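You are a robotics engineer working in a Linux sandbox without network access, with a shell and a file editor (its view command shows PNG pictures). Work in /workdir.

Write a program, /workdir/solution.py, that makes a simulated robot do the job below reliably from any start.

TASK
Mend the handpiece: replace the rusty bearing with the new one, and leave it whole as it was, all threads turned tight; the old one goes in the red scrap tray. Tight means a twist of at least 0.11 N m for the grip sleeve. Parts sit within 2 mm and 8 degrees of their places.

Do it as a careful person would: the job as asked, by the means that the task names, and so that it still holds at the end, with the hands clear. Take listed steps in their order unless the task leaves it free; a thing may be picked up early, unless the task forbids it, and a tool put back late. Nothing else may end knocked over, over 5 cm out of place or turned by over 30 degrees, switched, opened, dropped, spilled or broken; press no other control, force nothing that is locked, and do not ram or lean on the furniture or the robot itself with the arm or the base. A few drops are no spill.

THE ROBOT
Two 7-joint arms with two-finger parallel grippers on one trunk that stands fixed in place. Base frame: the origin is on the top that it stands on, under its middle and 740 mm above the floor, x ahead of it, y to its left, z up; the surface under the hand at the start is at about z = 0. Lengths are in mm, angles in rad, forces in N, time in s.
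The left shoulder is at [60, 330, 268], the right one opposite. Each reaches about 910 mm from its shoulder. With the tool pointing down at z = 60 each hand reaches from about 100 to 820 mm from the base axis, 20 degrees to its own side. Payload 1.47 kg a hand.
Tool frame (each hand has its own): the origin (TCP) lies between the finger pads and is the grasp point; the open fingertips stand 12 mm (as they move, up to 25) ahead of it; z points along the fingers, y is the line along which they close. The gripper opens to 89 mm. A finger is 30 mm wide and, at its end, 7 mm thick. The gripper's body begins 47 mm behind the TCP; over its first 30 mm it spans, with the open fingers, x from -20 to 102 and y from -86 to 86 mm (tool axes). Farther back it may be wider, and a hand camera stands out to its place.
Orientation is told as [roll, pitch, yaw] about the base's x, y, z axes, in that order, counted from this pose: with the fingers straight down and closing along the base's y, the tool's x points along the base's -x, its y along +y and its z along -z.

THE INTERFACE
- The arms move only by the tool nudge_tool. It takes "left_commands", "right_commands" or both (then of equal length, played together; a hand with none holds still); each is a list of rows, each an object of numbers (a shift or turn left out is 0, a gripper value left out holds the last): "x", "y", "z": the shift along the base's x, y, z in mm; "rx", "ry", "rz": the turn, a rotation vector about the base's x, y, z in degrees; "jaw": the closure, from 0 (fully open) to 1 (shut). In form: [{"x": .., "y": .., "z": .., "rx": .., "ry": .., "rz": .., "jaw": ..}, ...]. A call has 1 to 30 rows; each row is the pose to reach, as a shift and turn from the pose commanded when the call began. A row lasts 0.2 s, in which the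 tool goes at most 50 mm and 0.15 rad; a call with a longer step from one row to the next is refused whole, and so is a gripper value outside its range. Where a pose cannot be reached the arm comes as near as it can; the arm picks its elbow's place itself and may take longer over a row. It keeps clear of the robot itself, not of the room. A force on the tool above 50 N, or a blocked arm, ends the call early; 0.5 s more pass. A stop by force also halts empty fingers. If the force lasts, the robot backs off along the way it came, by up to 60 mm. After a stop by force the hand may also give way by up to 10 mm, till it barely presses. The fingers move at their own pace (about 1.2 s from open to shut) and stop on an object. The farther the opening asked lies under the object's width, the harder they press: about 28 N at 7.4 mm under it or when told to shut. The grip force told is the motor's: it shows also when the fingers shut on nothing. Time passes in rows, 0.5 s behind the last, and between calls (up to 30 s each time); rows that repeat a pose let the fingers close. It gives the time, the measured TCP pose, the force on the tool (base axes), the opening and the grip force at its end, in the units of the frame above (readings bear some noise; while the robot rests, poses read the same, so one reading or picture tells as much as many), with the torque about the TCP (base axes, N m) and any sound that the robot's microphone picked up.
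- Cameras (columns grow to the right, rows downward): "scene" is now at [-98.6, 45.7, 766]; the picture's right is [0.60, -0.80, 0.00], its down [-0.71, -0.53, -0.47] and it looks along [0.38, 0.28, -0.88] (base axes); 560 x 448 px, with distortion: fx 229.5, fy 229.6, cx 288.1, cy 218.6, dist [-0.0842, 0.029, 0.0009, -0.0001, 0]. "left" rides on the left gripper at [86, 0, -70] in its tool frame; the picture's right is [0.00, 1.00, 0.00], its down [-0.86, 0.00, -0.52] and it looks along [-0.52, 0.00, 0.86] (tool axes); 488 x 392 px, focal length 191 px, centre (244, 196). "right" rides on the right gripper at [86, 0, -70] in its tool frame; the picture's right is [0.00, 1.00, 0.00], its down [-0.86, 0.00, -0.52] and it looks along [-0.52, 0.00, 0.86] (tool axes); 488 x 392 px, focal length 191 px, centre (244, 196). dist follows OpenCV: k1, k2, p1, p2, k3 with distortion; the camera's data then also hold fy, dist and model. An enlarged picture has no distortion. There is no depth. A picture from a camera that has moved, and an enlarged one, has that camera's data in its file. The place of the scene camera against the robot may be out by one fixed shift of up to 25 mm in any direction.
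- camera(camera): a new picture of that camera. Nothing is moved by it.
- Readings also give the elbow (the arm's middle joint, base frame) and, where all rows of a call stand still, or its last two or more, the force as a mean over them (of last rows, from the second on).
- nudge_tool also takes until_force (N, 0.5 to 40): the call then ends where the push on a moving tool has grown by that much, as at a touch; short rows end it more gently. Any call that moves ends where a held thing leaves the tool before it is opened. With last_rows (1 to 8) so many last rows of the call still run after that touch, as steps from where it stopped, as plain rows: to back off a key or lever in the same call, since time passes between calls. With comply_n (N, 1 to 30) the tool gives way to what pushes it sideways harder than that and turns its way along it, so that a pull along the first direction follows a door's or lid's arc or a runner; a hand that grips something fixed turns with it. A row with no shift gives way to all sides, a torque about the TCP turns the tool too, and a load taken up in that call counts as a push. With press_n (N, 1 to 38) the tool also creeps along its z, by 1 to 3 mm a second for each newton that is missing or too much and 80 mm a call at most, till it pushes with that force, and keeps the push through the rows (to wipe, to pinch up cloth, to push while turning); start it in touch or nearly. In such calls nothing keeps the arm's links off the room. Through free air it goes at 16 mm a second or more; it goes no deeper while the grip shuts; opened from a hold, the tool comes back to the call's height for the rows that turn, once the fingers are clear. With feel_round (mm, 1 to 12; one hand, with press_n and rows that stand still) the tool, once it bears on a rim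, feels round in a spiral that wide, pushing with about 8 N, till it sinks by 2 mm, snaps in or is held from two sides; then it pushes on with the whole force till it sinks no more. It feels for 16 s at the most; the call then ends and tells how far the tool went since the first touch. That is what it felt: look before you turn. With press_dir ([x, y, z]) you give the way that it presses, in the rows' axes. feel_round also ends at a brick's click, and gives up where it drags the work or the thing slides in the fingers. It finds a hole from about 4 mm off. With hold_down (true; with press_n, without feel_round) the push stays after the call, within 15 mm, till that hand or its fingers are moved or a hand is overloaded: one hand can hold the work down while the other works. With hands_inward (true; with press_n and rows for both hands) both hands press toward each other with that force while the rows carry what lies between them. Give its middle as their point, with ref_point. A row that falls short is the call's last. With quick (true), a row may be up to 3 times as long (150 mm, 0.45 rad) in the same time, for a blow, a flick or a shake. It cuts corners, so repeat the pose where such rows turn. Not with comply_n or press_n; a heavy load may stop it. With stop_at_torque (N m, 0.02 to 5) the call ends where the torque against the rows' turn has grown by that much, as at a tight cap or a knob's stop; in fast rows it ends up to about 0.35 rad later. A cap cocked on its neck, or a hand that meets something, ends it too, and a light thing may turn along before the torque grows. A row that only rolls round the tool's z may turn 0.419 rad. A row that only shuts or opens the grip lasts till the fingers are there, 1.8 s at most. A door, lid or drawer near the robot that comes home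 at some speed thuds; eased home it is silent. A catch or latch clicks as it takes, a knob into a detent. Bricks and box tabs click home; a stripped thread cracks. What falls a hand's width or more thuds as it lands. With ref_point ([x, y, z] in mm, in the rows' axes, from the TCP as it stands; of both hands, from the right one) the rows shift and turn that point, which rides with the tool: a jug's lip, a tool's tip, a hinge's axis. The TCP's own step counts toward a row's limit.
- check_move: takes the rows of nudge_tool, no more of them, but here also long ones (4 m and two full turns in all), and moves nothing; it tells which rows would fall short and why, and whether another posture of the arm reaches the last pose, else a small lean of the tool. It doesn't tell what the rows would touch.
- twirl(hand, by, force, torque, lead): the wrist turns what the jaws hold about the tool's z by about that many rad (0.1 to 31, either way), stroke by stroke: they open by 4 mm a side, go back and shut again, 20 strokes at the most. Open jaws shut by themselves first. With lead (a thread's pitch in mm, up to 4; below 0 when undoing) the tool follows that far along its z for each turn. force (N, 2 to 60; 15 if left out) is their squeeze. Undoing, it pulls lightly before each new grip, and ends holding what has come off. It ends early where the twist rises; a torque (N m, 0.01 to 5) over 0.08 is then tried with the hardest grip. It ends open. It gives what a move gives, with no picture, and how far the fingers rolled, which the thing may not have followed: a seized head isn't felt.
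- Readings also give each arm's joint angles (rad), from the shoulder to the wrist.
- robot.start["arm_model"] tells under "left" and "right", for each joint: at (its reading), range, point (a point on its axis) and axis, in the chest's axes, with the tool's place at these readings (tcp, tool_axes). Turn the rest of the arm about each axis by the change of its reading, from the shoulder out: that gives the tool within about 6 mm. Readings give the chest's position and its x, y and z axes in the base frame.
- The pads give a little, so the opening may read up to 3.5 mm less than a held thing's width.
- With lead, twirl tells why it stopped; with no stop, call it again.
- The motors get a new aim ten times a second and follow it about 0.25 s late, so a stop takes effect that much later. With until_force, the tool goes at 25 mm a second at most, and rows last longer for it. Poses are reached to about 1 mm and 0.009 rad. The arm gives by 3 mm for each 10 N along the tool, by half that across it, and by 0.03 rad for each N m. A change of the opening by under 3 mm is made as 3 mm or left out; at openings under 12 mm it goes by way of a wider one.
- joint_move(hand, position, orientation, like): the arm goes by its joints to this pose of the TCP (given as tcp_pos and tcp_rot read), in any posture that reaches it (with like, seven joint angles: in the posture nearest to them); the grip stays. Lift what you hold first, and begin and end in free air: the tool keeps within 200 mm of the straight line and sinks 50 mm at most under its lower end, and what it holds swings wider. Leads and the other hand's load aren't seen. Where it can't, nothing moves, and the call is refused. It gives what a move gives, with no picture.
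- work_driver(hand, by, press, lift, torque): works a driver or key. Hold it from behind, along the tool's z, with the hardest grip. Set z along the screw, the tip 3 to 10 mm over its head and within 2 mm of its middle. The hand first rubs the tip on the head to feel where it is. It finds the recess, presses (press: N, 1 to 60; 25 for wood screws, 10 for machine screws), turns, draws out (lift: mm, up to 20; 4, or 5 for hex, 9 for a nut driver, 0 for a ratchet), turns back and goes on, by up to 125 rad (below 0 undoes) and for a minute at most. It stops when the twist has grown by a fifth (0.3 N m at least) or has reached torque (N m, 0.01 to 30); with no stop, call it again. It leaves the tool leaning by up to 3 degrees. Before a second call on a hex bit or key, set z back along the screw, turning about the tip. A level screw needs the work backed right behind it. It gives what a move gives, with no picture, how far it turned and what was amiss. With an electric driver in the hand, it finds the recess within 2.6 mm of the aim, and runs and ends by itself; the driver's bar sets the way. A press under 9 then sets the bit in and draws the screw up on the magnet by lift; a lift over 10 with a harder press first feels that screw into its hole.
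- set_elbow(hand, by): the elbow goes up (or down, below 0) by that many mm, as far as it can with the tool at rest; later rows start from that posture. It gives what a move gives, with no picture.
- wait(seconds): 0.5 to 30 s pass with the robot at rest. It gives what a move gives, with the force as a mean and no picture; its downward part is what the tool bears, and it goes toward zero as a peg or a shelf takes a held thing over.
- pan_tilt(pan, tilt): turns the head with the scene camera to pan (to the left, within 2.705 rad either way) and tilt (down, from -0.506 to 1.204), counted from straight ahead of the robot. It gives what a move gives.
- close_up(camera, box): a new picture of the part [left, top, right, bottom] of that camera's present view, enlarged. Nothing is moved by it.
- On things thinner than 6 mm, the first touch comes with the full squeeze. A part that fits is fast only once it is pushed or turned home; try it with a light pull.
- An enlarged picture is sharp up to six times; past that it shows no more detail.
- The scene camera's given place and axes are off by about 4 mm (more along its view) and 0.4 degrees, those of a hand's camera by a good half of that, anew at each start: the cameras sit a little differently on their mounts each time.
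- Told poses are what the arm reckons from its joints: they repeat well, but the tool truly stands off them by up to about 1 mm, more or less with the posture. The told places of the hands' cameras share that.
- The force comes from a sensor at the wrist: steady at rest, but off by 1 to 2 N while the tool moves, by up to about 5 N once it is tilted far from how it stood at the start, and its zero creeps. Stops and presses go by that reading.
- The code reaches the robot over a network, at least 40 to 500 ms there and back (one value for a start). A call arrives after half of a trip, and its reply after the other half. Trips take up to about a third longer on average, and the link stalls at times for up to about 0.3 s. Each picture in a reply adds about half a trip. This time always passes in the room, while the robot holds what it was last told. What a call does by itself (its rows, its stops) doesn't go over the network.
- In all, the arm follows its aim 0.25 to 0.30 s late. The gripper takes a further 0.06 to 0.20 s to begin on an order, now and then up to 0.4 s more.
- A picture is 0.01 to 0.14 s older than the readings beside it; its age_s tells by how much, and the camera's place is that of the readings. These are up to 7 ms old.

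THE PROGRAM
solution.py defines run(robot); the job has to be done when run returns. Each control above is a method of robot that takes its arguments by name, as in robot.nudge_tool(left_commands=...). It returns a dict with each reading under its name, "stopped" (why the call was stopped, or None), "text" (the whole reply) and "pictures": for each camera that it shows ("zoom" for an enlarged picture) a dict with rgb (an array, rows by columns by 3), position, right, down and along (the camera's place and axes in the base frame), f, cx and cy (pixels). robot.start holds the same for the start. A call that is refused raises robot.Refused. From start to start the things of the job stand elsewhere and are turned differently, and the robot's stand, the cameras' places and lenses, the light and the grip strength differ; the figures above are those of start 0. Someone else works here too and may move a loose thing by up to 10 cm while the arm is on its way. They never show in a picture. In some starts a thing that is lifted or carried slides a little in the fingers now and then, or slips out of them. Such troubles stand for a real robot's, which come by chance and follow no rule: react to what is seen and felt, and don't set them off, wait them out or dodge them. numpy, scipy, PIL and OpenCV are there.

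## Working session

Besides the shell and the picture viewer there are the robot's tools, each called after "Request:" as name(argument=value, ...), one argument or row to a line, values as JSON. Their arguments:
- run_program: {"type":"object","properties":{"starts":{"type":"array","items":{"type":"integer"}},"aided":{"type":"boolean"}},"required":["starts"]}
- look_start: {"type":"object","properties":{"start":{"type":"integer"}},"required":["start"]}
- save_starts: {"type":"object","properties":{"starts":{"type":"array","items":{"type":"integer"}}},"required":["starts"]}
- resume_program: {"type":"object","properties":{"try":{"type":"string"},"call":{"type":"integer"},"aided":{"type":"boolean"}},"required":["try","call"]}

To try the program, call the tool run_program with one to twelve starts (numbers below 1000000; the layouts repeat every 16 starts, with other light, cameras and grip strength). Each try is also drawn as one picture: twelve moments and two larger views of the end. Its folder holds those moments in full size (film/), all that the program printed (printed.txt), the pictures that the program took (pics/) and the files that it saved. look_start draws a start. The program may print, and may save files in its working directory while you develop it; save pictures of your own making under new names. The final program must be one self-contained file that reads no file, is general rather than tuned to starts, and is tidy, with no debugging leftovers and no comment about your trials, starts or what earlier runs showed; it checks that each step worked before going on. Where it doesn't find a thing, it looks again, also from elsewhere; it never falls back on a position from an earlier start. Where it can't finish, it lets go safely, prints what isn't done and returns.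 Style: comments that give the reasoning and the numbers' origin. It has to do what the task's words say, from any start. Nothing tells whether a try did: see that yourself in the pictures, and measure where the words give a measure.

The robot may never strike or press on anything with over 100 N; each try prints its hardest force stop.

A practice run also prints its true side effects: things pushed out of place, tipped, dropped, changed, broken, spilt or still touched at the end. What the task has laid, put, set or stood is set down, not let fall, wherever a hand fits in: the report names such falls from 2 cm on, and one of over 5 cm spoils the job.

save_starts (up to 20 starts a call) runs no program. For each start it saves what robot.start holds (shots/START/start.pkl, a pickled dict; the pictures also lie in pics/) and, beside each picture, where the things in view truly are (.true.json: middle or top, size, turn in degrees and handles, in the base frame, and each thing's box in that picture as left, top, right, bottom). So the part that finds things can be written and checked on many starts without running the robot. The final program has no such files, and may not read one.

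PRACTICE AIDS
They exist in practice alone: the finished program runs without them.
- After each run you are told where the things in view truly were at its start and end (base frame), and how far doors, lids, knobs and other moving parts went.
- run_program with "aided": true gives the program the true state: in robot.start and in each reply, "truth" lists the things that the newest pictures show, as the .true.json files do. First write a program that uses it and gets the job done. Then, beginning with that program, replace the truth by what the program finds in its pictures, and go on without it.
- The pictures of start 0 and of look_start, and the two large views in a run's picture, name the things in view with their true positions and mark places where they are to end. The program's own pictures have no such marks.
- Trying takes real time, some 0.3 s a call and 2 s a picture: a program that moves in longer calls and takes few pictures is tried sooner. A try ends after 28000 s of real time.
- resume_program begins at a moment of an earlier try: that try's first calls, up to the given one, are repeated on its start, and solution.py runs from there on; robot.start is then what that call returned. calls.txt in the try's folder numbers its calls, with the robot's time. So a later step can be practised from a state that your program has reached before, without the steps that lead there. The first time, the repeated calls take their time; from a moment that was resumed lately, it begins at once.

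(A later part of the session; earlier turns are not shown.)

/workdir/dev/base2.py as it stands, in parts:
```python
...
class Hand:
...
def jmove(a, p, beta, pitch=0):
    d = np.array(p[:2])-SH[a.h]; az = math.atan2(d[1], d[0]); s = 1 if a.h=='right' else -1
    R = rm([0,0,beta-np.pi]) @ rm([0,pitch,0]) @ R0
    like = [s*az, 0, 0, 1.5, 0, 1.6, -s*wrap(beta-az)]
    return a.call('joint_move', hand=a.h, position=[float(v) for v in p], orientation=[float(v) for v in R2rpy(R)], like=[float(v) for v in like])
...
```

```bash
cd /workdir && ls dev runs && cat dev/base2.py
```

```text
dev:
base.py
base2.py
mont.py
ortho.py

runs:
002_start0
003_start0
004_start0
005_start0
005_start4
005_start9
006_start0
007_start0
008_start0
009_start2
010_start0
011_start0
012_start0
013_start0
014_start0
015_start0
016_start0
017_start0
018_start0
019_start0
020_start0
021_start0
022_start0
023_start0
023_start1
023_start10
023_start11
023_start3
023_start4
023_start7
023_start9
import math, time, pickle
import numpy as np, cv2
from scipy.spatial.transform import Rotation as Rot
R0 = np.diag([-1.0, 1.0, -1.0])
def rpy2R(rpy): return Rot.from_euler('xyz', rpy).as_matrix() @ R0
def R2rpy(R): return Rot.from_matrix(R @ R0.T).as_euler('xyz')
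def down(deg): return rpy2R([0,0,math.radians(deg)])
def J(mm): return min(1.0, max(0.0, 1 - mm/88.7))
def rv(R): return Rot.from_matrix(R).as_rotvec()
def rm(v): return Rot.from_rotvec(v).as_matrix()
def proj(pic, P):
    d = np.asarray(P, float) - pic['position']
    z = d @ pic['along']
    return np.stack([pic['cx'] + pic['f']*(d @ pic['right'])/z, pic['cy'] + pic['f']*(d @ pic['down'])/z], -1)
class Hand:
    def __init__(s, robot, side):
        s.r, s.h = robot, side
        s.take(robot.start); s.lost()
    def take(s, rep):
        s.last = rep; h = s.h
        s.p = np.array(rep[h+'_tcp_pos'], float); s.R = rpy2R(rep[h+'_tcp_rot'])
        s.F = np.array(rep[h+'_force']); s.T = np.array(rep[h+'_wrist_torque']); s.w = rep[h+'_opening']; s.g = rep[h+'_grasp_force']
        return rep
    def lost(s):
        s.ap, s.aR, s.var, s.varR = s.p.copy(), s.R.copy(), np.full(3, 1.0), 1.0
    def play(s, poses, jaw=None, free=True, **kw):
        rows = []
        for p, R in poses:
            row = dict(zip(('x','y','z','rx','ry','rz'), map(float, np.r_[p - s.ap, np.degrees(rv(R @ s.aR.T))])))
            if jaw is not None: row['jaw'] = J(jaw)
            rows.append(row)
        rep = s.take(s.r.nudge_tool(**{s.h+'_commands': rows}, **kw))
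        p, R = poses[-1]
        if 'out of reach' in rep['text'] or any(k in kw for k in ('press_n','comply_n')): s.lost()
        elif rep['stopped']:
            d = p - s.ap; n = np.linalg.norm(d)
            if n > 1e-6 and np.linalg.norm(rv(R @ s.aR.T)) < 0.01:
                d /= n; s.ap = s.ap + d*((s.p - s.ap) @ d); s.var = s.var + d*d
            else: s.lost()
        else:
            s.var = s.var + 0.002 + 0.0005*np.linalg.norm(p - s.ap)
            s.ap, s.aR = np.array(p, float), R
            if free:
                k = s.var/(s.var+1); s.ap = s.ap + k*(s.p - s.ap); s.var = s.var*(1-k)
                k = s.varR/(s.varR+1); s.aR = rm(k*rv(s.R @ s.aR.T)) @ s.aR; s.varR = s.varR*(1-k)+0.005
        return rep
    def move(s, p=None, R=None, jaw=None, step=40, turn=0.14, hold=0, **kw):
        p = s.ap.copy() if p is None else np.array(p, float); R = s.aR if R is None else R
        while True:
            d = p - s.ap; v = rv(R @ s.aR.T)
            n = max(1, math.ceil(np.linalg.norm(d)/step), math.ceil(np.linalg.norm(v)/turn)); m = min(n, 30-hold)
            poses = [(s.ap + d*i/n, rm(v*i/n) @ s.aR) for i in range(1, m+1)]
            rep = s.play(poses + poses[-1:]*hold, jaw, **kw)
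            if m == n or rep['stopped'] or 'out of reach' in rep['text']: return rep
    def by(s, x=0, y=0, z=0, **kw): return s.move(s.ap + [x,y,z], **kw)
    def jaw(s, w): return s.play([(s.ap, s.aR)], w, free=False)
    def call(s, name, **kw):
        rep = s.take(getattr(s.r, name)(**kw))
        if name != 'wait': s.lost()
        return rep
    def show(s, tag):
        rep = s.last; h = s.h
        print(tag, 't', rep['time_s'], 'p', rep[h+'_tcp_pos'], 'r', rep[h+'_tcp_rot'], 'F', rep[h+'_force'], 'T', rep[h+'_wrist_torque'], 'op', rep[h+'_opening'], 'g', rep[h+'_grasp_force'], 'STOP' if rep['stopped'] else '')
        for l in rep['text'].split('\n'):
            if 'joints allow' not in l and 'force on the tool changed' not in l and not l.startswith(('time_s','left_','right_','chest','head pan')): print('     |', l)
    def zoom(s, P, half, name):
        h = s.h
        cam = dict(position=s.p + s.R @ [86,0,-70], right=s.R[:,1], down=s.R @ [-0.856,0,-0.517], along=s.R @ [-0.517,0,0.856], f=191, cx=244, cy=196)
        c = proj(cam, P); hw = half*488/392
        x = min(max(c[0], hw), 488-hw); y = min(max(c[1], half), 392-half)
        rep = s.r.close_up(camera=h, box=[x-hw, y-half, x+hw, y+half])
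        pic = rep['pictures']['zoom']; pic['pose'] = (s.p, s.R); pic['w'] = s.w
        cv2.imwrite(name+'.png', np.array(pic['rgb'])[..., ::-1]); pickle.dump(pic, open(name+'.pkl', 'wb'))
        return rep
    def tp(s, z): return s.p + s.R[:,2]*z
    def tr(s, *names):
        for t in s.r.camera(camera=s.h).get('truth', []):
            if any(n in t['name'] for n in names):
                print('     *', t['name'], t.get('centre', t.get('top')), t['size'], t['yaw'], t.get('tilt'), t.get('foot_top_z'))
def pull(a, zmax, tag='pull', sgn=1, n=20):
    z0 = a.p[2]
    for i in range(n):
        f = a.F
        k = 0.2 if np.hypot(f[0], f[1]) > 1 else 0
        a.by(x=k*f[0], y=k*f[1], z=sgn*1.0, step=1, hold=2, free=False); a.show(tag)
        if abs(a.p[2]-z0) > zmax or abs(a.F[2]) > 28: break
def go(a, dz, until, tag, off=25, fmax=19, n=40):
    out=[]
    for i in range(n):
        f = a.F
        k = 0.15 if np.hypot(f[0], f[1]) > 1 else 0
        a.by(x=k*f[0], y=k*f[1], z=dz, step=1, hold=2, free=False)
        out.append('%.1f:%.1f(%.0f)'%(a.p[2]-off, a.F[2], np.hypot(*a.F[:2])) + (' '+str(a.last.get('heard')) if a.last.get('heard') else ''))
        if (a.p[2]-off-until)*dz > 0 or abs(a.F[2])>fmax: break
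    print(tag, ' '.join(out))
SH = {'left': np.array([60,330.]), 'right': np.array([60,-330.])}
def wrap(a): return (a+np.pi)%(2*np.pi)-np.pi
def jmove(a, p, beta, pitch=0):
    d = np.array(p[:2])-SH[a.h]; az = math.atan2(d[1], d[0]); s = 1 if a.h=='right' else -1
    R = rm([0,0,beta-np.pi]) @ rm([0,pitch,0]) @ R0
    like = [s*az, 0, 0, 1.5, 0, 1.6, -s*wrap(beta-az)]
    return a.call('joint_move', hand=a.h, position=[float(v) for v in p], orientation=[float(v) for v in R2rpy(R)], like=[float(v) for v in like])
def snap(a, name):
    rep = a.r.camera(camera=a.h); pic = rep['pictures'][a.h]; pic['pose']=(a.p,a.R); pic['truth']=rep.get('truth'); pic['w']=a.w
    pickle.dump(pic, open(name+'.pkl','wb')); cv2.imwrite(name+'.png', np.array(pic['rgb'])[..., ::-1]); return pic
```

```bash
cd /workdir && cat dev/ortho.py dev/mont.py py; ls runs/023_start0 shots/0 shots/0/pics; cat runs/023_start0/out.txt
```

```text
import sys,pickle,numpy as np,cv2
sys.path.insert(0,'/workdir/dev')
from base import *
def plane_view(pic, O, U, V, hu, hv, s, grid=10, gain=1.0):
    """resample pic on plane O+u U+v V (v up), s px per mm, with grid ticks"""
    O,U,V=map(lambda a:np.array(a,float),(O,U,V))
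    u=np.arange(-hu*s,hu*s)/s; v=-np.arange(-hv*s,hv*s)/s
    P=O+u[None,:,None]*U+v[:,None,None]*V
    q=proj(pic,P).astype(np.float32)-0.5
    im=cv2.remap(np.array(pic['rgb']),q[...,0],q[...,1],cv2.INTER_CUBIC)
    im=np.clip(im.astype(float)*gain,0,255).astype(np.uint8)[...,::-1].copy()
    if grid:
        ov=im.copy()
        for g in np.arange(-hu//grid*grid,hu+1,grid):
            x=int((g+hu)*s); cv2.line(ov,(x,0),(x,im.shape[0]),(0,255,255),1); cv2.putText(im,'%g'%g,(x+2,12),0,0.4,(0,255,255))
        for g in np.arange(-hv//grid*grid,hv+1,grid):
            y=int((hv-g)*s); cv2.line(ov,(0,y),(im.shape[1],y),(0,255,255),1); cv2.putText(im,'%g'%g,(2,y-2),0,0.4,(0,255,255))
        im=cv2.addWeighted(im,0.75,ov,0.25,0)
    return im
def L(f): return pickle.load(open(f,'rb'))
def side(pic, P, hu, hv, s, **k):
    a=np.array(P,float)-pic['position']; U=np.cross(a,[0,0,1.]); U/=np.linalg.norm(U)
    return plane_view(pic,P,U,[0,0,1],hu,hv,s,**k)
def hcat(ims):
    H=max(i.shape[0] for i in ims)
    return np.hstack([np.pad(i,((0,H-i.shape[0]),(0,4),(0,0))) for i in ims])
import sys
from PIL import Image, ImageDraw
out=sys.argv[1]; cols=int(sys.argv[2]); fs=sys.argv[3:]
ims=[Image.open(f).convert('RGB') for f in fs]
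w=max(i.width for i in ims); h=max(i.height for i in ims)
W=Image.new('RGB',(w*cols,h*((len(ims)+cols-1)//cols)))
for k,(i,f) in enumerate(zip(ims,fs)):
    ImageDraw.Draw(i).text((3,3),'/'.join(f.split('/')[-3:]),fill=(255,255,0))
    W.paste(i,(w*(k%cols),h*(k//cols)))
W.save(out)
#!/bin/sh
cd /workdir; PYTHONPATH=$PYTHONPATH:/workdir/dev:/workdir exec python3 "$@"
runs/023_start0:
calls.txt
film
film.png
out.txt
pics
printed.txt
sl.pkl
sl.png
solution.py
sr.pkl
sr.png

shots/0:
pics
start.pkl

shots/0/pics:
000_left.json
000_left.png
000_left.true.json
000_right.json
000_right.png
000_right.true.json
000_scene.json
000_scene.png
000_scene.true.json
[[-0.319, -0.311, -0.017, 1.712, -0.003, 1.742, -0.332], [-0.25, -0.379, 0.094, 1.848, -0.197, 1.941, 2.407], [-1.41, -0.033, -0.155, 1.339, -0.005, 1.834, 0.0], [0.667, 0.328, 0.342, 1.086, 0.201, 1.934, -2.086]]
```

```bash
cd /workdir && cat solution.py | tail -30; ./py dev/mont.py pics/m.png 4 $(for s in 0 1 3 4 7 9 10 11; do echo runs/023_start$s/sl.png runs/023_start$s/sr.png; done)
```

```text
        a.by(x=k*f[0], y=k*f[1], z=sgn*1.0, step=1, hold=2, free=False); a.show(tag)
        if abs(a.p[2]-z0) > zmax or abs(a.F[2]) > 28: break
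def go(a, dz, until, tag, off=25, fmax=19, n=40):
    out=[]
    for i in range(n):
        f = a.F
        k = 0.15 if np.hypot(f[0], f[1]) > 1 else 0
        a.by(x=k*f[0], y=k*f[1], z=dz, step=1, hold=2, free=False)
        out.append('%.1f:%.1f(%.0f)'%(a.p[2]-off, a.F[2], np.hypot(*a.F[:2])) + (' '+str(a.last.get('heard')) if a.last.get('heard') else ''))
        if (a.p[2]-off-until)*dz > 0 or abs(a.F[2])>fmax: break
    print(tag, ' '.join(out))
SH = {'left': np.array([60,330.]), 'right': np.array([60,-330.])}
def wrap(a): return (a+np.pi)%(2*np.pi)-np.pi
def jmove(a, p, beta, pitch=0):
    d = np.array(p[:2])-SH[a.h]; az = math.atan2(d[1], d[0]); s = 1 if a.h=='right' else -1
    R = rm([0,0,beta-np.pi]) @ rm([0,pitch,0]) @ R0
    like = [s*az, 0, 0, 1.5, 0, 1.6, -s*wrap(beta-az)]
    return a.call('joint_move', hand=a.h, position=[float(v) for v in p], orientation=[float(v) for v in R2rpy(R)], like=[float(v) for v in like])
def snap(a, name):
    rep = a.r.camera(camera=a.h); pic = rep['pictures'][a.h]; pic['pose']=(a.p,a.R); pic['truth']=rep.get('truth'); pic['w']=a.w
    pickle.dump(pic, open(name+'.pkl','wb')); cv2.imwrite(name+'.png', np.array(pic['rgb'])[..., ::-1]); return pic
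def run(robot):
    L = Hand(robot,'left'); Rr = Hand(robot,'right'); out=[]
    jmove(Rr,[400,-450,450],0.0); out.append(Rr.last['right_joint angles'])
    jmove(L,[330,420,420],np.radians(150),0.35); out.append(L.last['left_joint angles'])
    snap(L,'sl')
    jmove(L,[60,760,480],np.radians(90)); out.append(L.last['left_joint angles'])
    jmove(Rr,[300,100,420],np.radians(180),0.35); out.append(Rr.last['right_joint angles'])
    snap(Rr,'sr')
    open('out.txt','w').write(str(out))
```

View /workdir/pics/m.png

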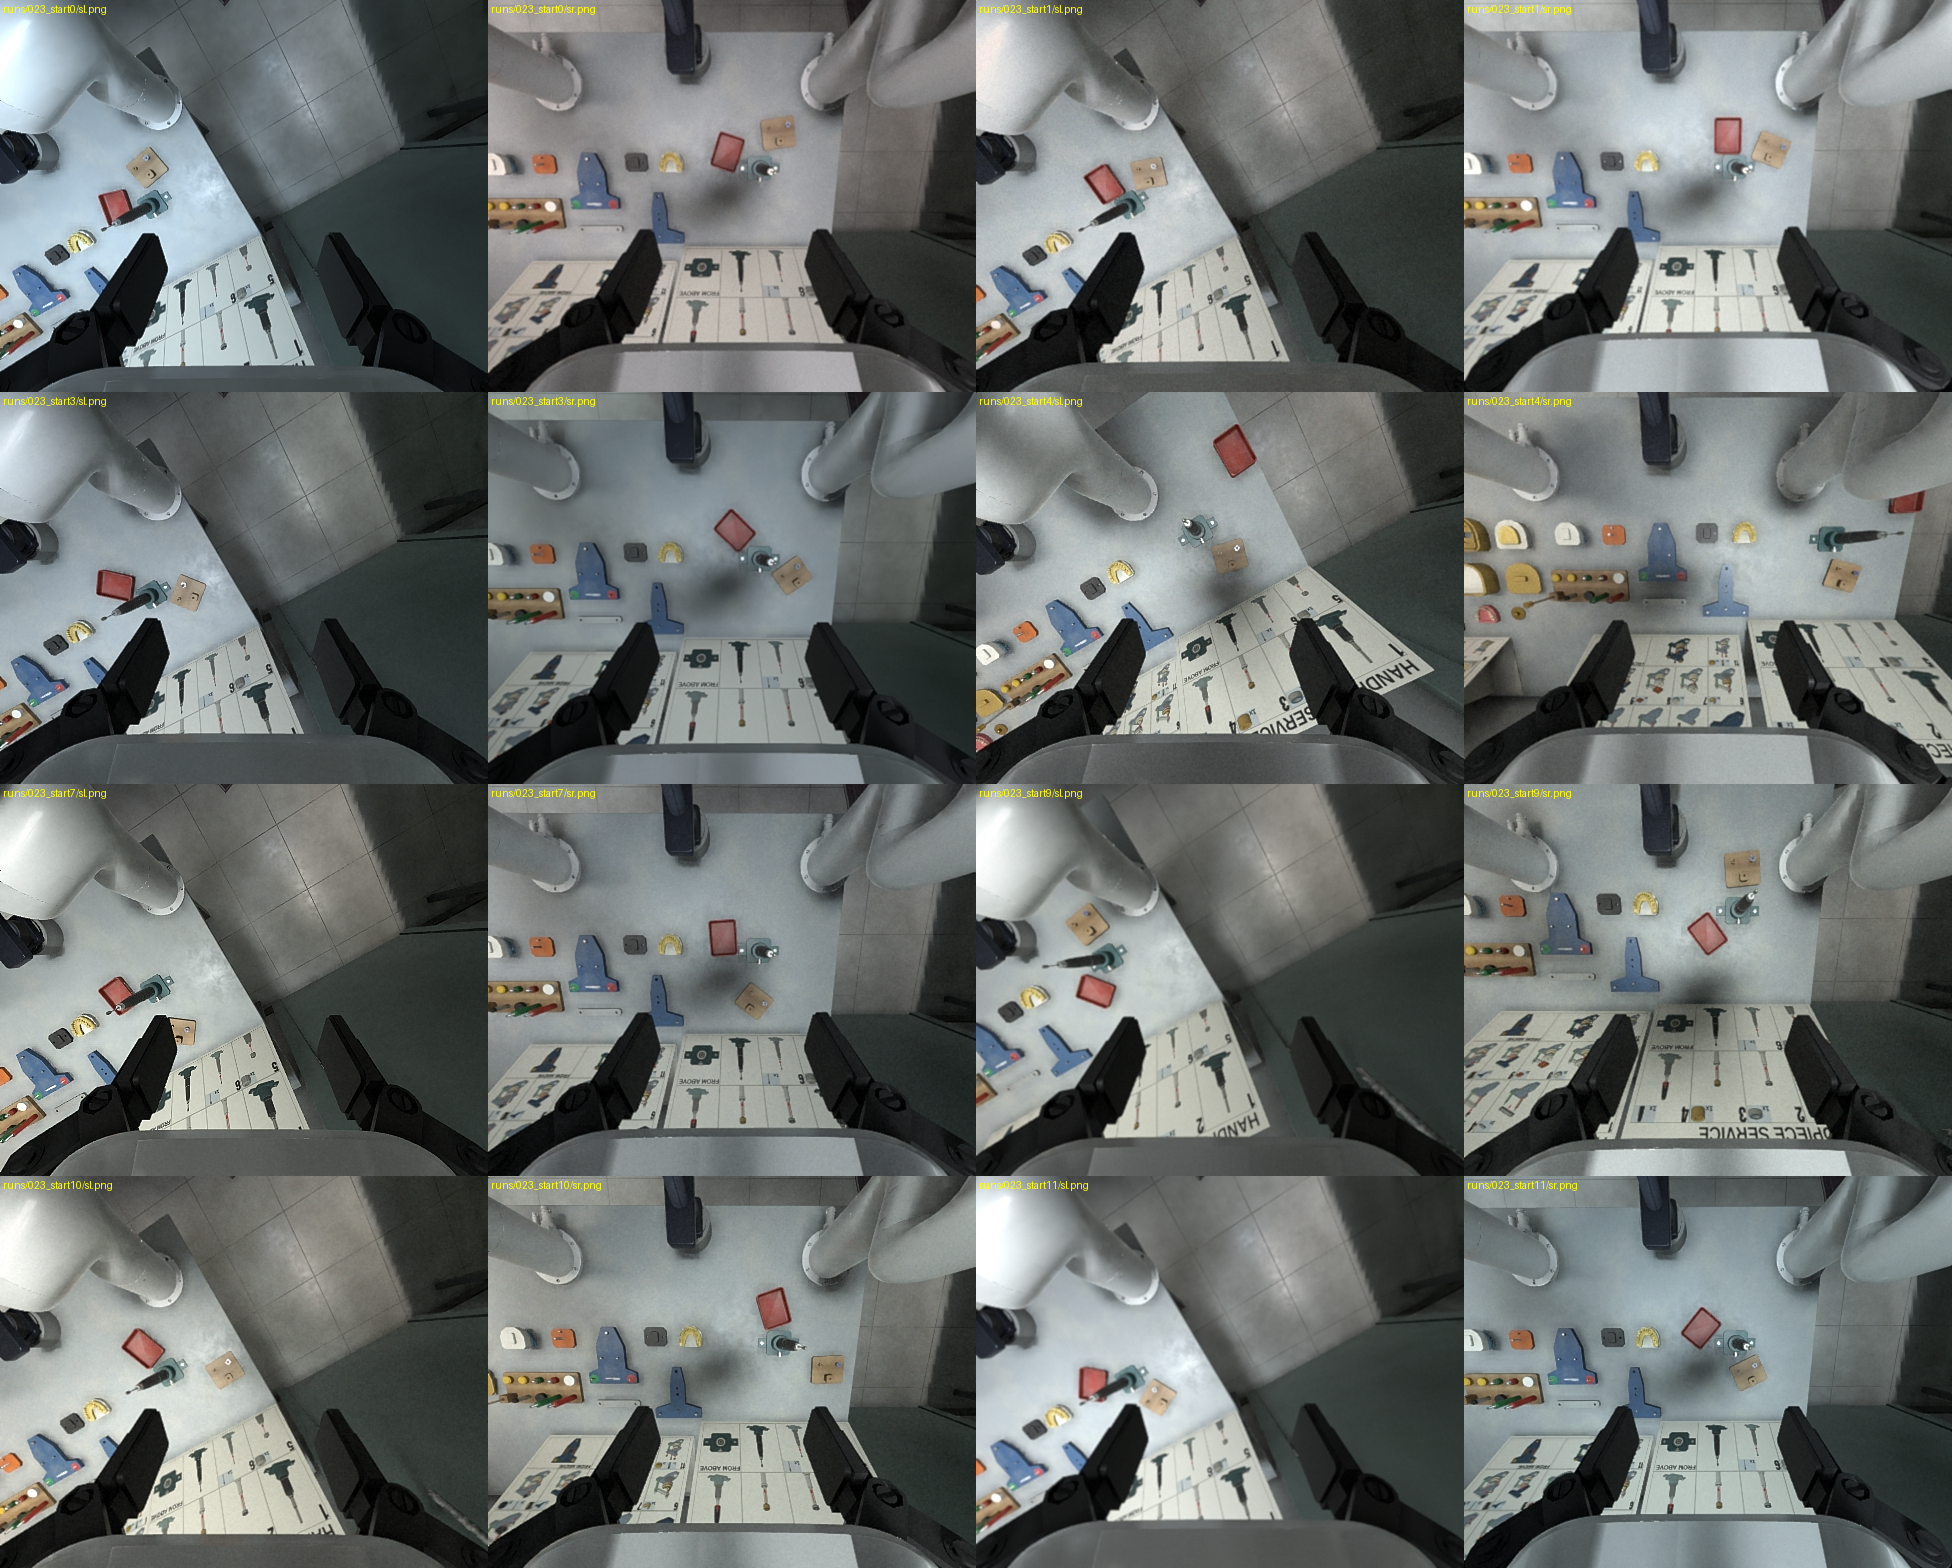

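```bash
cd /workdir && cat > /tmp/a.py <<'E'
import pickle,json,numpy as np
for s in range(16):
    st=pickle.load(open(f'shots/{s}/start.pkl','rb'))
    print(s,[ (c,round(p['f']),p['rgb'].shape[:2] if hasattr(p['rgb'],'shape') else None,'dist' in p and p['dist'] is not None) for c,p in st['pictures'].items()], st['left_tcp_pos'],st['right_tcp_pos'],st['head pan, tilt'] if 'head pan, tilt' in st else None)
print(json.dumps(st['arm_model']['left'])[:1500])
print([k for k in st['pictures']['left']])
E
./py /tmp/a.py
cat dev/base2.py > solution.py; cat >> solution.py <<'E'
def run(robot):
    L = Hand(robot,'left'); Rr = Hand(robot,'right'); out=[]
    jmove(Rr,[400,-450,450],0.0)
    for azd in (-45,30):
      az=np.radians(azd); u=np.array([np.cos(az),np.sin(az),0])
      for rel in (0,60,-60,100,-100,130,-130):
        jmove(L,np.array([60,330,300])+u*300,az+np.radians(rel))
        for z in (30,150,280):
            rows=[]
            for r in range(300,90,-10):
                d=np.array([60,330,z])+u*r-L.p
                rows.append(dict(x=float(d[0]),y=float(d[1]),z=float(d[2])))
            t=robot.check_move(left_commands=rows)['text']
            out.append('L %d %d %d %s'%(azd,rel,z,t))
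    jmove(L,[60,760,480],np.radians(90))
    az=np.radians(70); u=np.array([np.cos(az),np.sin(az),0])
    jmove(Rr,np.array([60,-330,300])+u*550,az-np.pi/2)
    for z in (30,100,150,200,240,280,320):
        rows=[]
        for r in range(600,760,10):
            d=np.array([60,-330,z])+u*r-Rr.p
            rows.append(dict(x=float(d[0]),y=float(d[1]),z=float(d[2])))
        out.append('R %d %s'%(z,robot.check_move(right_commands=rows)['text']))
    open('out.txt','w').write('\n=====\n'.join(out))
E
```

```text
0 [('scene', 230, (448, 560), True), ('right', 191, (392, 488), False), ('left', 191, (392, 488), False)] [290.8, 412.8, 444.3] [316.9, 48.5, 427.1] [0.639, 1.084]
1 [('scene', 248, (448, 560), True), ('right', 191, (392, 488), False), ('left', 191, (392, 488), False)] [314.1, 415.1, 477.2] [463.0, 3.3, 370.5] [0.543, 1.107]
2 [('scene', 238, (448, 560), True), ('right', 191, (392, 488), False), ('left', 191, (392, 488), False)] [322.9, 383.2, 441.5] [390.5, 27.8, 403.4] [0.312, 1.031]
3 [('scene', 258, (448, 560), True), ('right', 191, (392, 488), False), ('left', 191, (392, 488), False)] [366.7, 518.7, 377.6] [317.3, 44.9, 450.8] [0.398, 1.11]
4 [('scene', 293, (448, 560), True), ('right', 191, (392, 488), False), ('left', 191, (392, 488), False)] [67.8, 730.2, 462.4] [315.4, 57.5, 440.2] [1.093, 0.916]
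5 [('scene', 239, (448, 560), True), ('right', 191, (392, 488), False), ('left', 191, (392, 488), False)] [309.7, 412.9, 468.7] [391.7, 8.4, 433.0] [0.326, 1.042]
6 [('scene', 271, (448, 560), True), ('right', 191, (392, 488), False), ('left', 191, (392, 488), False)] [386.2, 402.1, 398.9] [462.8, 7.6, 372.8] [0.131, 1.122]
7 [('scene', 245, (448, 560), True), ('right', 191, (392, 488), False), ('left', 191, (392, 488), False)] [322.2, 425.7, 380.6] [319.8, 11.2, 459.2] [0.497, 1.079]
8 [('scene', 254, (448, 560), True), ('right', 191, (392, 488), False), ('left', 191, (392, 488), False)] [298.9, 387.1, 432.7] [317.0, 47.4, 456.6] [0.56, 1.033]
9 [('scene', 263, (448, 560), True), ('right', 191, (392, 488), False), ('left', 191, (392, 488), False)] [343.3, 421.1, 371.8] [316.1, 53.0, 392.5] [0.62, 1.115]
10 [('scene', 258, (448, 560), True), ('right', 191, (392, 488), False), ('left', 191, (392, 488), False)] [186.1, 710.3, 412.4] [318.9, 33.3, 447.8] [0.354, 1.073]
11 [('scene', 256, (448, 560), True), ('right', 191, (392, 488), False), ('left', 191, (392, 488), False)] [392.1, 454.4, 468.0] [316.1, 52.1, 469.5] [0.098, 1.112]
12 [('scene', 248, (448, 560), True), ('right', 191, (392, 488), False), ('left', 191, (392, 488), False)] [363.3, 551.6, 464.7] [315.4, 59.9, 449.1] [0.239, 1.03]
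13 [('scene', 257, (448, 560), True), ('right', 191, (392, 488), False), ('left', 191, (392, 488), False)] [303.5, 439.4, 399.7] [319.9, 15.8, 449.7] [0.555, 1.03]
14 [('scene', 238, (448, 560), True), ('right', 191, (392, 488), False), ('left', 191, (392, 488), False)] [402.4, 513.7, 371.6] [391.4, 9.6, 387.5] [0.45, 1.082]
15 [('scene', 266, (448, 560), True), ('right', 191, (392, 488), False), ('left', 191, (392, 488), False)] [349.5, 429.5, 438.2] [318.8, 27.7, 451.9] [0.515, 1.035]
{"at": [-0.94562, -0.55903, 0.38066, 1.89159, 0.20316, 1.77238, 2.56371], "range": [[-3.05433, 3.05433], [-2.02458, 2.05949], [-3.05433, 3.05433], [-0.05236, 3.15905], [-3.05433, 3.05433], [-1.65806, 3.10669], [-3.05433, 3.05433]], "point": [[60.0, 330.0, 0.0], [60.0, 330.0, 0.0], [-30.9, 204.0, 248.4], [9.1, 226.1, 274.3], [286.0, 388.0, 417.2], [286.0, 388.0, 417.2], [349.7, 429.4, 320.2]], "axis": [[0.0, 0.0, -1.0], [-0.8109, 0.5852, 0.0], [0.3104, 0.4301, -0.8478], [-0.5686, 0.7987, 0.197], [-0.8208, -0.535, -0.2001], [-0.5459, 0.8378, -0.0006], [-0.0002, 0.0006, 1.0]], "slides": [false, false, false, false, false, false, false], "tcp": [349.7, 429.3, 170.4], "tool_axes": [[-1.0, 0.0004, -0.0002], [0.0004, 1.0, -0.0006], [0.0002, -0.0006, -1.0]]}
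['position', 'right', 'down', 'along', 'f', 'cx', 'cy', 'age_s', 'rgb']
```

Request:
run_program(
  starts=[0],
  aided=true,
)

```text
start 0: the program ran to its end; ended at 64 s after 66 calls; force stops 0; side effects: none; picture: runs/024_start0/film.png
truly, at the start (base frame, mm): new bearing middle [158.0, 237.0, 21.0], turned -82.0 degrees; trimming bur middle [265.0, 172.0, 169.0], turned -90.0 degrees; grip sleeve middle [265.0, 172.0, 118.0], turned -90.0 degrees; dust cap middle [265.0, 172.0, 156.0], turned -90.0 degrees; scrap top [225.0, 88.0, 4.0], turned -18.0 degrees; red scrap tray middle [225.0, 88.0, 10.0], turned -18.0 degrees; yellow lower cast middle [249.0, -57.0, 17.0], turned -90.0 degrees; handpiece leaflet middle [584.0, 172.0, 133.0], turned -90.0 degrees
truly, at the end (base frame, mm): new bearing middle [158.0, 237.0, 21.0], turned -82.0 degrees; trimming bur middle [265.0, 172.0, 169.0], turned -90.0 degrees; grip sleeve middle [265.0, 172.0, 118.0], turned -90.0 degrees; dust cap middle [265.0, 172.0, 156.0], turned -90.0 degrees; scrap top [225.0, 88.0, 4.0], turned -18.0 degrees; parts board middle [177.0, 218.0, 13.0], turned -82.0 degrees; red scrap tray middle [225.0, 88.0, 10.0], turned -18.0 degrees; yellow lower cast middle [249.0, -57.0, 17.0], turned -90.0 degrees; handpiece leaflet middle [584.0, 172.0, 133.0], turned -90.0 degrees; upper articulator frame middle [403.0, -100.0, 10.0], turned -90.0 degrees; black mounting plate middle [250.0, -152.0, 7.0], turned -90.0 degrees
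```

```bash
cd /workdir && head -c 1500 runs/024_start0/out.txt; echo; echo ....; ./py - <<'E'
import re
for b in open('runs/024_start0/out.txt').read().split('\n=====\n'):
    h=b.split()[:4]
    print(' '.join(h), '|', re.sub(r'\s+',' ',b)[12:230])
E
```

```text
L -45 0 30 left hand would fall short: row 13, 14, 15, 16, 17, 18, 19, 20, 21 (row 13: the arm would meet the robot's body; short by 10.0 mm and 0.0 rad; no clear posture reaches the last pose from here; it does with the tool turned by [0.0, 0.524, 0.0] rad about the base axes)
=====
L -45 0 150 left hand would fall short: row 18, 19, 20, 21 (row 18: the arm would meet the robot's body; short by 8.0 mm and 0.0 rad; no clear posture reaches the last pose from here; it does with the tool turned by [0.192, 0.192, 0.0] rad about the base axes)
=====
L -45 0 280 every row is in reach
=====
L -45 60 30 left hand would fall short: row 14, 15, 16, 17, 18, 19, 20, 21 (row 14: joint 4 at its end (1 is at the shoulder); short by 10.0 mm and 0.0 rad; no clear posture reaches the last pose from here)
=====
L -45 60 150 left hand would fall short: row 19, 20, 21 (row 19: the arm would meet the robot's body; short by 13.0 mm and 0.0 rad; no clear posture reaches the last pose from here)
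=====
L -45 60 280 left hand would fall short: row 20, 21 (row 20: the arm would meet the robot's body; short by 10.0 mm and 0.0 rad; no clear posture reaches the last pose from here)
=====
L -45 -60 30 left hand would fall short: row 14, 15, 16, 17, 18, 19, 20, 21 (row 14: joint 4 at its end (1 is at the shoulder); short by 10.0 mm and 0.0 rad; no clear posture reaches the last pose from here)
=====
L -45 -60 150 left hand would fall short: row 19, 20, 21 (row 19: the arm would meet the robot's body; short 
....
L -45 0 30 | eft hand would fall short: row 13, 14, 15, 16, 17, 18, 19, 20, 21 (row 13: the arm would meet the robot's body; short by 10.0 mm and 0.0 rad; no clear posture reaches the last pose from here; it does with the tool turn
L -45 0 150 | left hand would fall short: row 18, 19, 20, 21 (row 18: the arm would meet the robot's body; short by 8.0 mm and 0.0 rad; no clear posture reaches the last pose from here; it does with the tool turned by [0.192, 0.192,
L -45 0 280 | every row is in reach
L -45 60 30 | left hand would fall short: row 14, 15, 16, 17, 18, 19, 20, 21 (row 14: joint 4 at its end (1 is at the shoulder); short by 10.0 mm and 0.0 rad; no clear posture reaches the last pose from here)
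L -45 60 150 |  left hand would fall short: row 19, 20, 21 (row 19: the arm would meet the robot's body; short by 13.0 mm and 0.0 rad; no clear posture reaches the last pose from here)
L -45 60 280 |  left hand would fall short: row 20, 21 (row 20: the arm would meet the robot's body; short by 10.0 mm and 0.0 rad; no clear posture reaches the last pose from here)
L -45 -60 30 |  left hand would fall short: row 14, 15, 16, 17, 18, 19, 20, 21 (row 14: joint 4 at its end (1 is at the shoulder); short by 10.0 mm and 0.0 rad; no clear posture reaches the last pose from here)
L -45 -60 150 | 0 left hand would fall short: row 19, 20, 21 (row 19: the arm would meet the robot's body; short by 11.0 mm and 0.0 rad; no clear posture reaches the last pose from here)
L -45 -60 280 | 0 left hand would fall short: row 20, 21 (row 20: the arm would meet the robot's body; short by 9.0 mm and 0.0 rad; no clear posture reaches the last pose from here)
L -45 100 30 |  left hand would fall short: row 14, 15, 16, 17, 18, 19, 20, 21 (row 14: joint 4 at its end (1 is at the shoulder); short by 10.0 mm and 0.0 rad; no clear posture reaches the last pose from here)
L -45 100 150 | 0 left hand would fall short: row 17, 18, 19, 20, 21 (row 17: the arm would meet the robot's body; short by 8.0 mm and 0.0 rad; no clear posture reaches the last pose from here)
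L -45 100 280 | 0 left hand would fall short: row 19, 20, 21 (row 19: the arm would meet the robot's body; short by 10.0 mm and 0.0 rad; no clear posture reaches the last pose from here)
L -45 -100 30 | 0 left hand would fall short: row 14, 15, 16, 17, 18, 19, 20, 21 (row 14: joint 4 at its end (1 is at the shoulder); short by 10.0 mm and 0.0 rad; no clear posture reaches the last pose from here)
L -45 -100 150 | 50 left hand would fall short: row 17, 18, 19, 20, 21 (row 17: the arm would meet the robot's body; short by 11.0 mm and 0.0 rad; no clear posture reaches the last pose from here)
L -45 -100 280 | 80 left hand would fall short: row 19, 20, 21 (row 19: the arm would meet the robot's body; short by 10.0 mm and 0.0 rad; no clear posture reaches the last pose from here)
L -45 130 30 |  left hand would fall short: row 13, 14, 15, 16, 17, 18, 19, 20, 21 (row 13: the arm would meet the robot's body; short by 10.0 mm and 0.0 rad; no clear posture reaches the last pose from here)
L -45 130 150 | 0 left hand would fall short: row 19, 20, 21 (row 19: the arm would meet the robot's body; short by 9.0 mm and 0.0 rad; no clear posture reaches the last pose from here)
L -45 130 280 | 0 left hand would fall short: row 21 (row 21: the arm would meet the robot's body; short by 10.0 mm and 0.0 rad; no clear posture reaches the last pose from here)
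L -45 -130 30 | 0 left hand would fall short: row 14, 15, 16, 17, 18, 19, 20, 21 (row 14: joint 4 at its end (1 is at the shoulder); short by 10.0 mm and 0.0 rad; no clear posture reaches the last pose from here)
L -45 -130 150 | 50 left hand would fall short: row 19, 20, 21 (row 19: the arm would meet the robot's body; short by 4.0 mm and 0.0 rad; no clear posture reaches the last pose from here)
L -45 -130 280 | 80 left hand would fall short: row 21 (row 21: the arm would meet the robot's body; short by 10.0 mm and 0.0 rad; no clear posture reaches the last pose from here)
L 30 0 30 | ft hand would fall short: row 14, 15, 16, 17, 18, 19, 20, 21 (row 14: joint 4 at its end (1 is at the shoulder); short by 10.0 mm and 0.0 rad; no clear posture reaches the last pose from here; it does with the tool tur
L 30 0 150 | eft hand would fall short: row 19, 20, 21 (row 19: the arm would meet the robot's body; short by 13.0 mm and 0.0 rad; no clear posture reaches the last pose from here; it does with the tool turned by [-0.14, 0.227, 0.0
L 30 0 280 | very row is in reach
L 30 60 30 | eft hand would fall short: row 13, 14, 15, 16, 17, 18, 19, 20, 21 (row 13: the arm would meet the robot's body; short by 10.0 mm and 0.0 rad; no clear posture reaches the last pose from here)
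L 30 60 150 | left hand would fall short: row 18, 19, 20, 21 (row 18: the arm would meet the robot's body; short by 4.0 mm and 0.0 rad; no clear posture reaches the last pose from here)
L 30 60 280 | left hand would fall short: row 20, 21 (row 20: the arm would meet the robot's body; short by 7.0 mm and 0.0 rad; no clear posture reaches the last pose from here)
L 30 -60 30 | left hand would fall short: row 14, 15, 16, 17, 18, 19, 20, 21 (row 14: joint 4 at its end (1 is at the shoulder); short by 10.0 mm and 0.0 rad; no clear posture reaches the last pose from here)
L 30 -60 150 |  left hand would fall short: row 19, 20, 21 (row 19: the arm would meet the robot's body; short by 13.0 mm and 0.0 rad; no clear posture reaches the last pose from here)
L 30 -60 280 |  left hand would fall short: row 19, 20, 21 (row 19: the arm would meet the robot's body; short by 9.0 mm and 0.0 rad; no clear posture reaches the last pose from here)
L 30 100 30 | left hand would fall short: row 14, 15, 16, 17, 18, 19, 20, 21 (row 14: joint 4 at its end (1 is at the shoulder); short by 10.0 mm and 0.0 rad; no clear posture reaches the last pose from here)
L 30 100 150 |  left hand would fall short: row 17, 18, 19, 20, 21 (row 17: the arm would meet the robot's body; short by 9.0 mm and 0.0 rad; no clear posture reaches the last pose from here)
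L 30 100 280 |  left hand would fall short: row 18, 19, 20, 21 (row 18: the arm would meet the robot's body; short by 5.0 mm and 0.0 rad; no clear posture reaches the last pose from here)
L 30 -100 30 |  left hand would fall short: row 14, 15, 16, 17, 18, 19, 20, 21 (row 14: joint 4 at its end (1 is at the shoulder); short by 10.0 mm and 0.0 rad; no clear posture reaches the last pose from here)
L 30 -100 150 | 0 left hand would fall short: row 17, 18, 19, 20, 21 (row 17: the arm would meet the robot's body; short by 10.0 mm and 0.0 rad; no clear posture reaches the last pose from here)
L 30 -100 280 | 0 left hand would fall short: row 18, 19, 20, 21 (row 18: the arm would meet the robot's body; short by 6.0 mm and 0.0 rad; no clear posture reaches the last pose from here)
L 30 130 30 | left hand would fall short: row 12, 14, 15, 16, 17, 18, 19, 20, 21 (row 12: the arm would meet the robot's body; short by 6.0 mm and 0.0 rad; no clear posture reaches the last pose from here)
L 30 130 150 |  left hand would fall short: row 20, 21 (row 20: the arm would meet the robot's body; short by 13.0 mm and 0.0 rad; no clear posture reaches the last pose from here)
L 30 130 280 |  left hand would fall short: row 21 (row 21: the arm would meet the robot's body; short by 9.0 mm and 0.0 rad; no clear posture reaches the last pose from here)
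L 30 -130 30 |  left hand would fall short: row 14, 15, 16, 17, 18, 19, 20, 21 (row 14: joint 4 at its end (1 is at the shoulder); short by 10.0 mm and 0.0 rad; no clear posture reaches the last pose from here)
L 30 -130 150 | 0 left hand would fall short: row 19, 20, 21 (row 19: the arm would meet the robot's body; short by 6.0 mm and 0.0 rad; no clear posture reaches the last pose from here)
L 30 -130 280 | 0 left hand would fall short: row 19, 20, 21 (row 19: the arm would meet the robot's body; short by 5.0 mm and 0.0 rad; no clear posture reaches the last pose from here)
R 30 right hand | and would fall short: row 14, 15, 16 (row 14: the arm is stretched; short by 5.0 mm and 0.0 rad; no clear posture reaches the last pose from here; it does with the tool turned by [0.489, -0.175, 0.0] rad about the base
R 100 right hand | hand would fall short: row 14, 15, 16 (row 14: the arm is stretched; short by 10.0 mm and 0.0 rad; no clear posture reaches the last pose from here; it does with the tool turned by [0.489, -0.175, 0.0] rad about the ba
R 150 right hand | hand would fall short: row 13, 14, 15, 16 (row 13: the arm is stretched; short by 8.0 mm and 0.0 rad; no clear posture reaches the last pose from here; it does with the tool turned by [0.489, -0.175, 0.0] rad about the
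R 200 right hand | hand would fall short: row 12, 13, 14, 15, 16 (row 12: the arm is stretched; short by 10.0 mm and 0.0 rad; no clear posture reaches the last pose from here; it does with the tool turned by [0.489, -0.175, 0.0] rad abou
R 240 right hand | hand would fall short: row 11, 12, 13, 14, 15, 16 (row 11: the arm is stretched; short by 12.0 mm and 0.0 rad; no clear posture reaches the last pose from here; it does with the tool turned by [0.489, -0.175, 0.0] rad 
R 280 right hand | hand would fall short: row 9, 10, 11, 12, 13, 14, 15, 16 (row 9: the arm is stretched; short by 9.0 mm and 0.0 rad; no clear posture reaches the last pose from here; it does with the tool turned by [0.489, -0.175, 0.0]
R 320 right hand | hand would fall short: row 7, 8, 9, 10, 11, 12, 13, 14, 15, 16 (row 7: the arm is stretched; short by 8.0 mm and 0.0 rad; no clear posture reaches the last pose from here)
```

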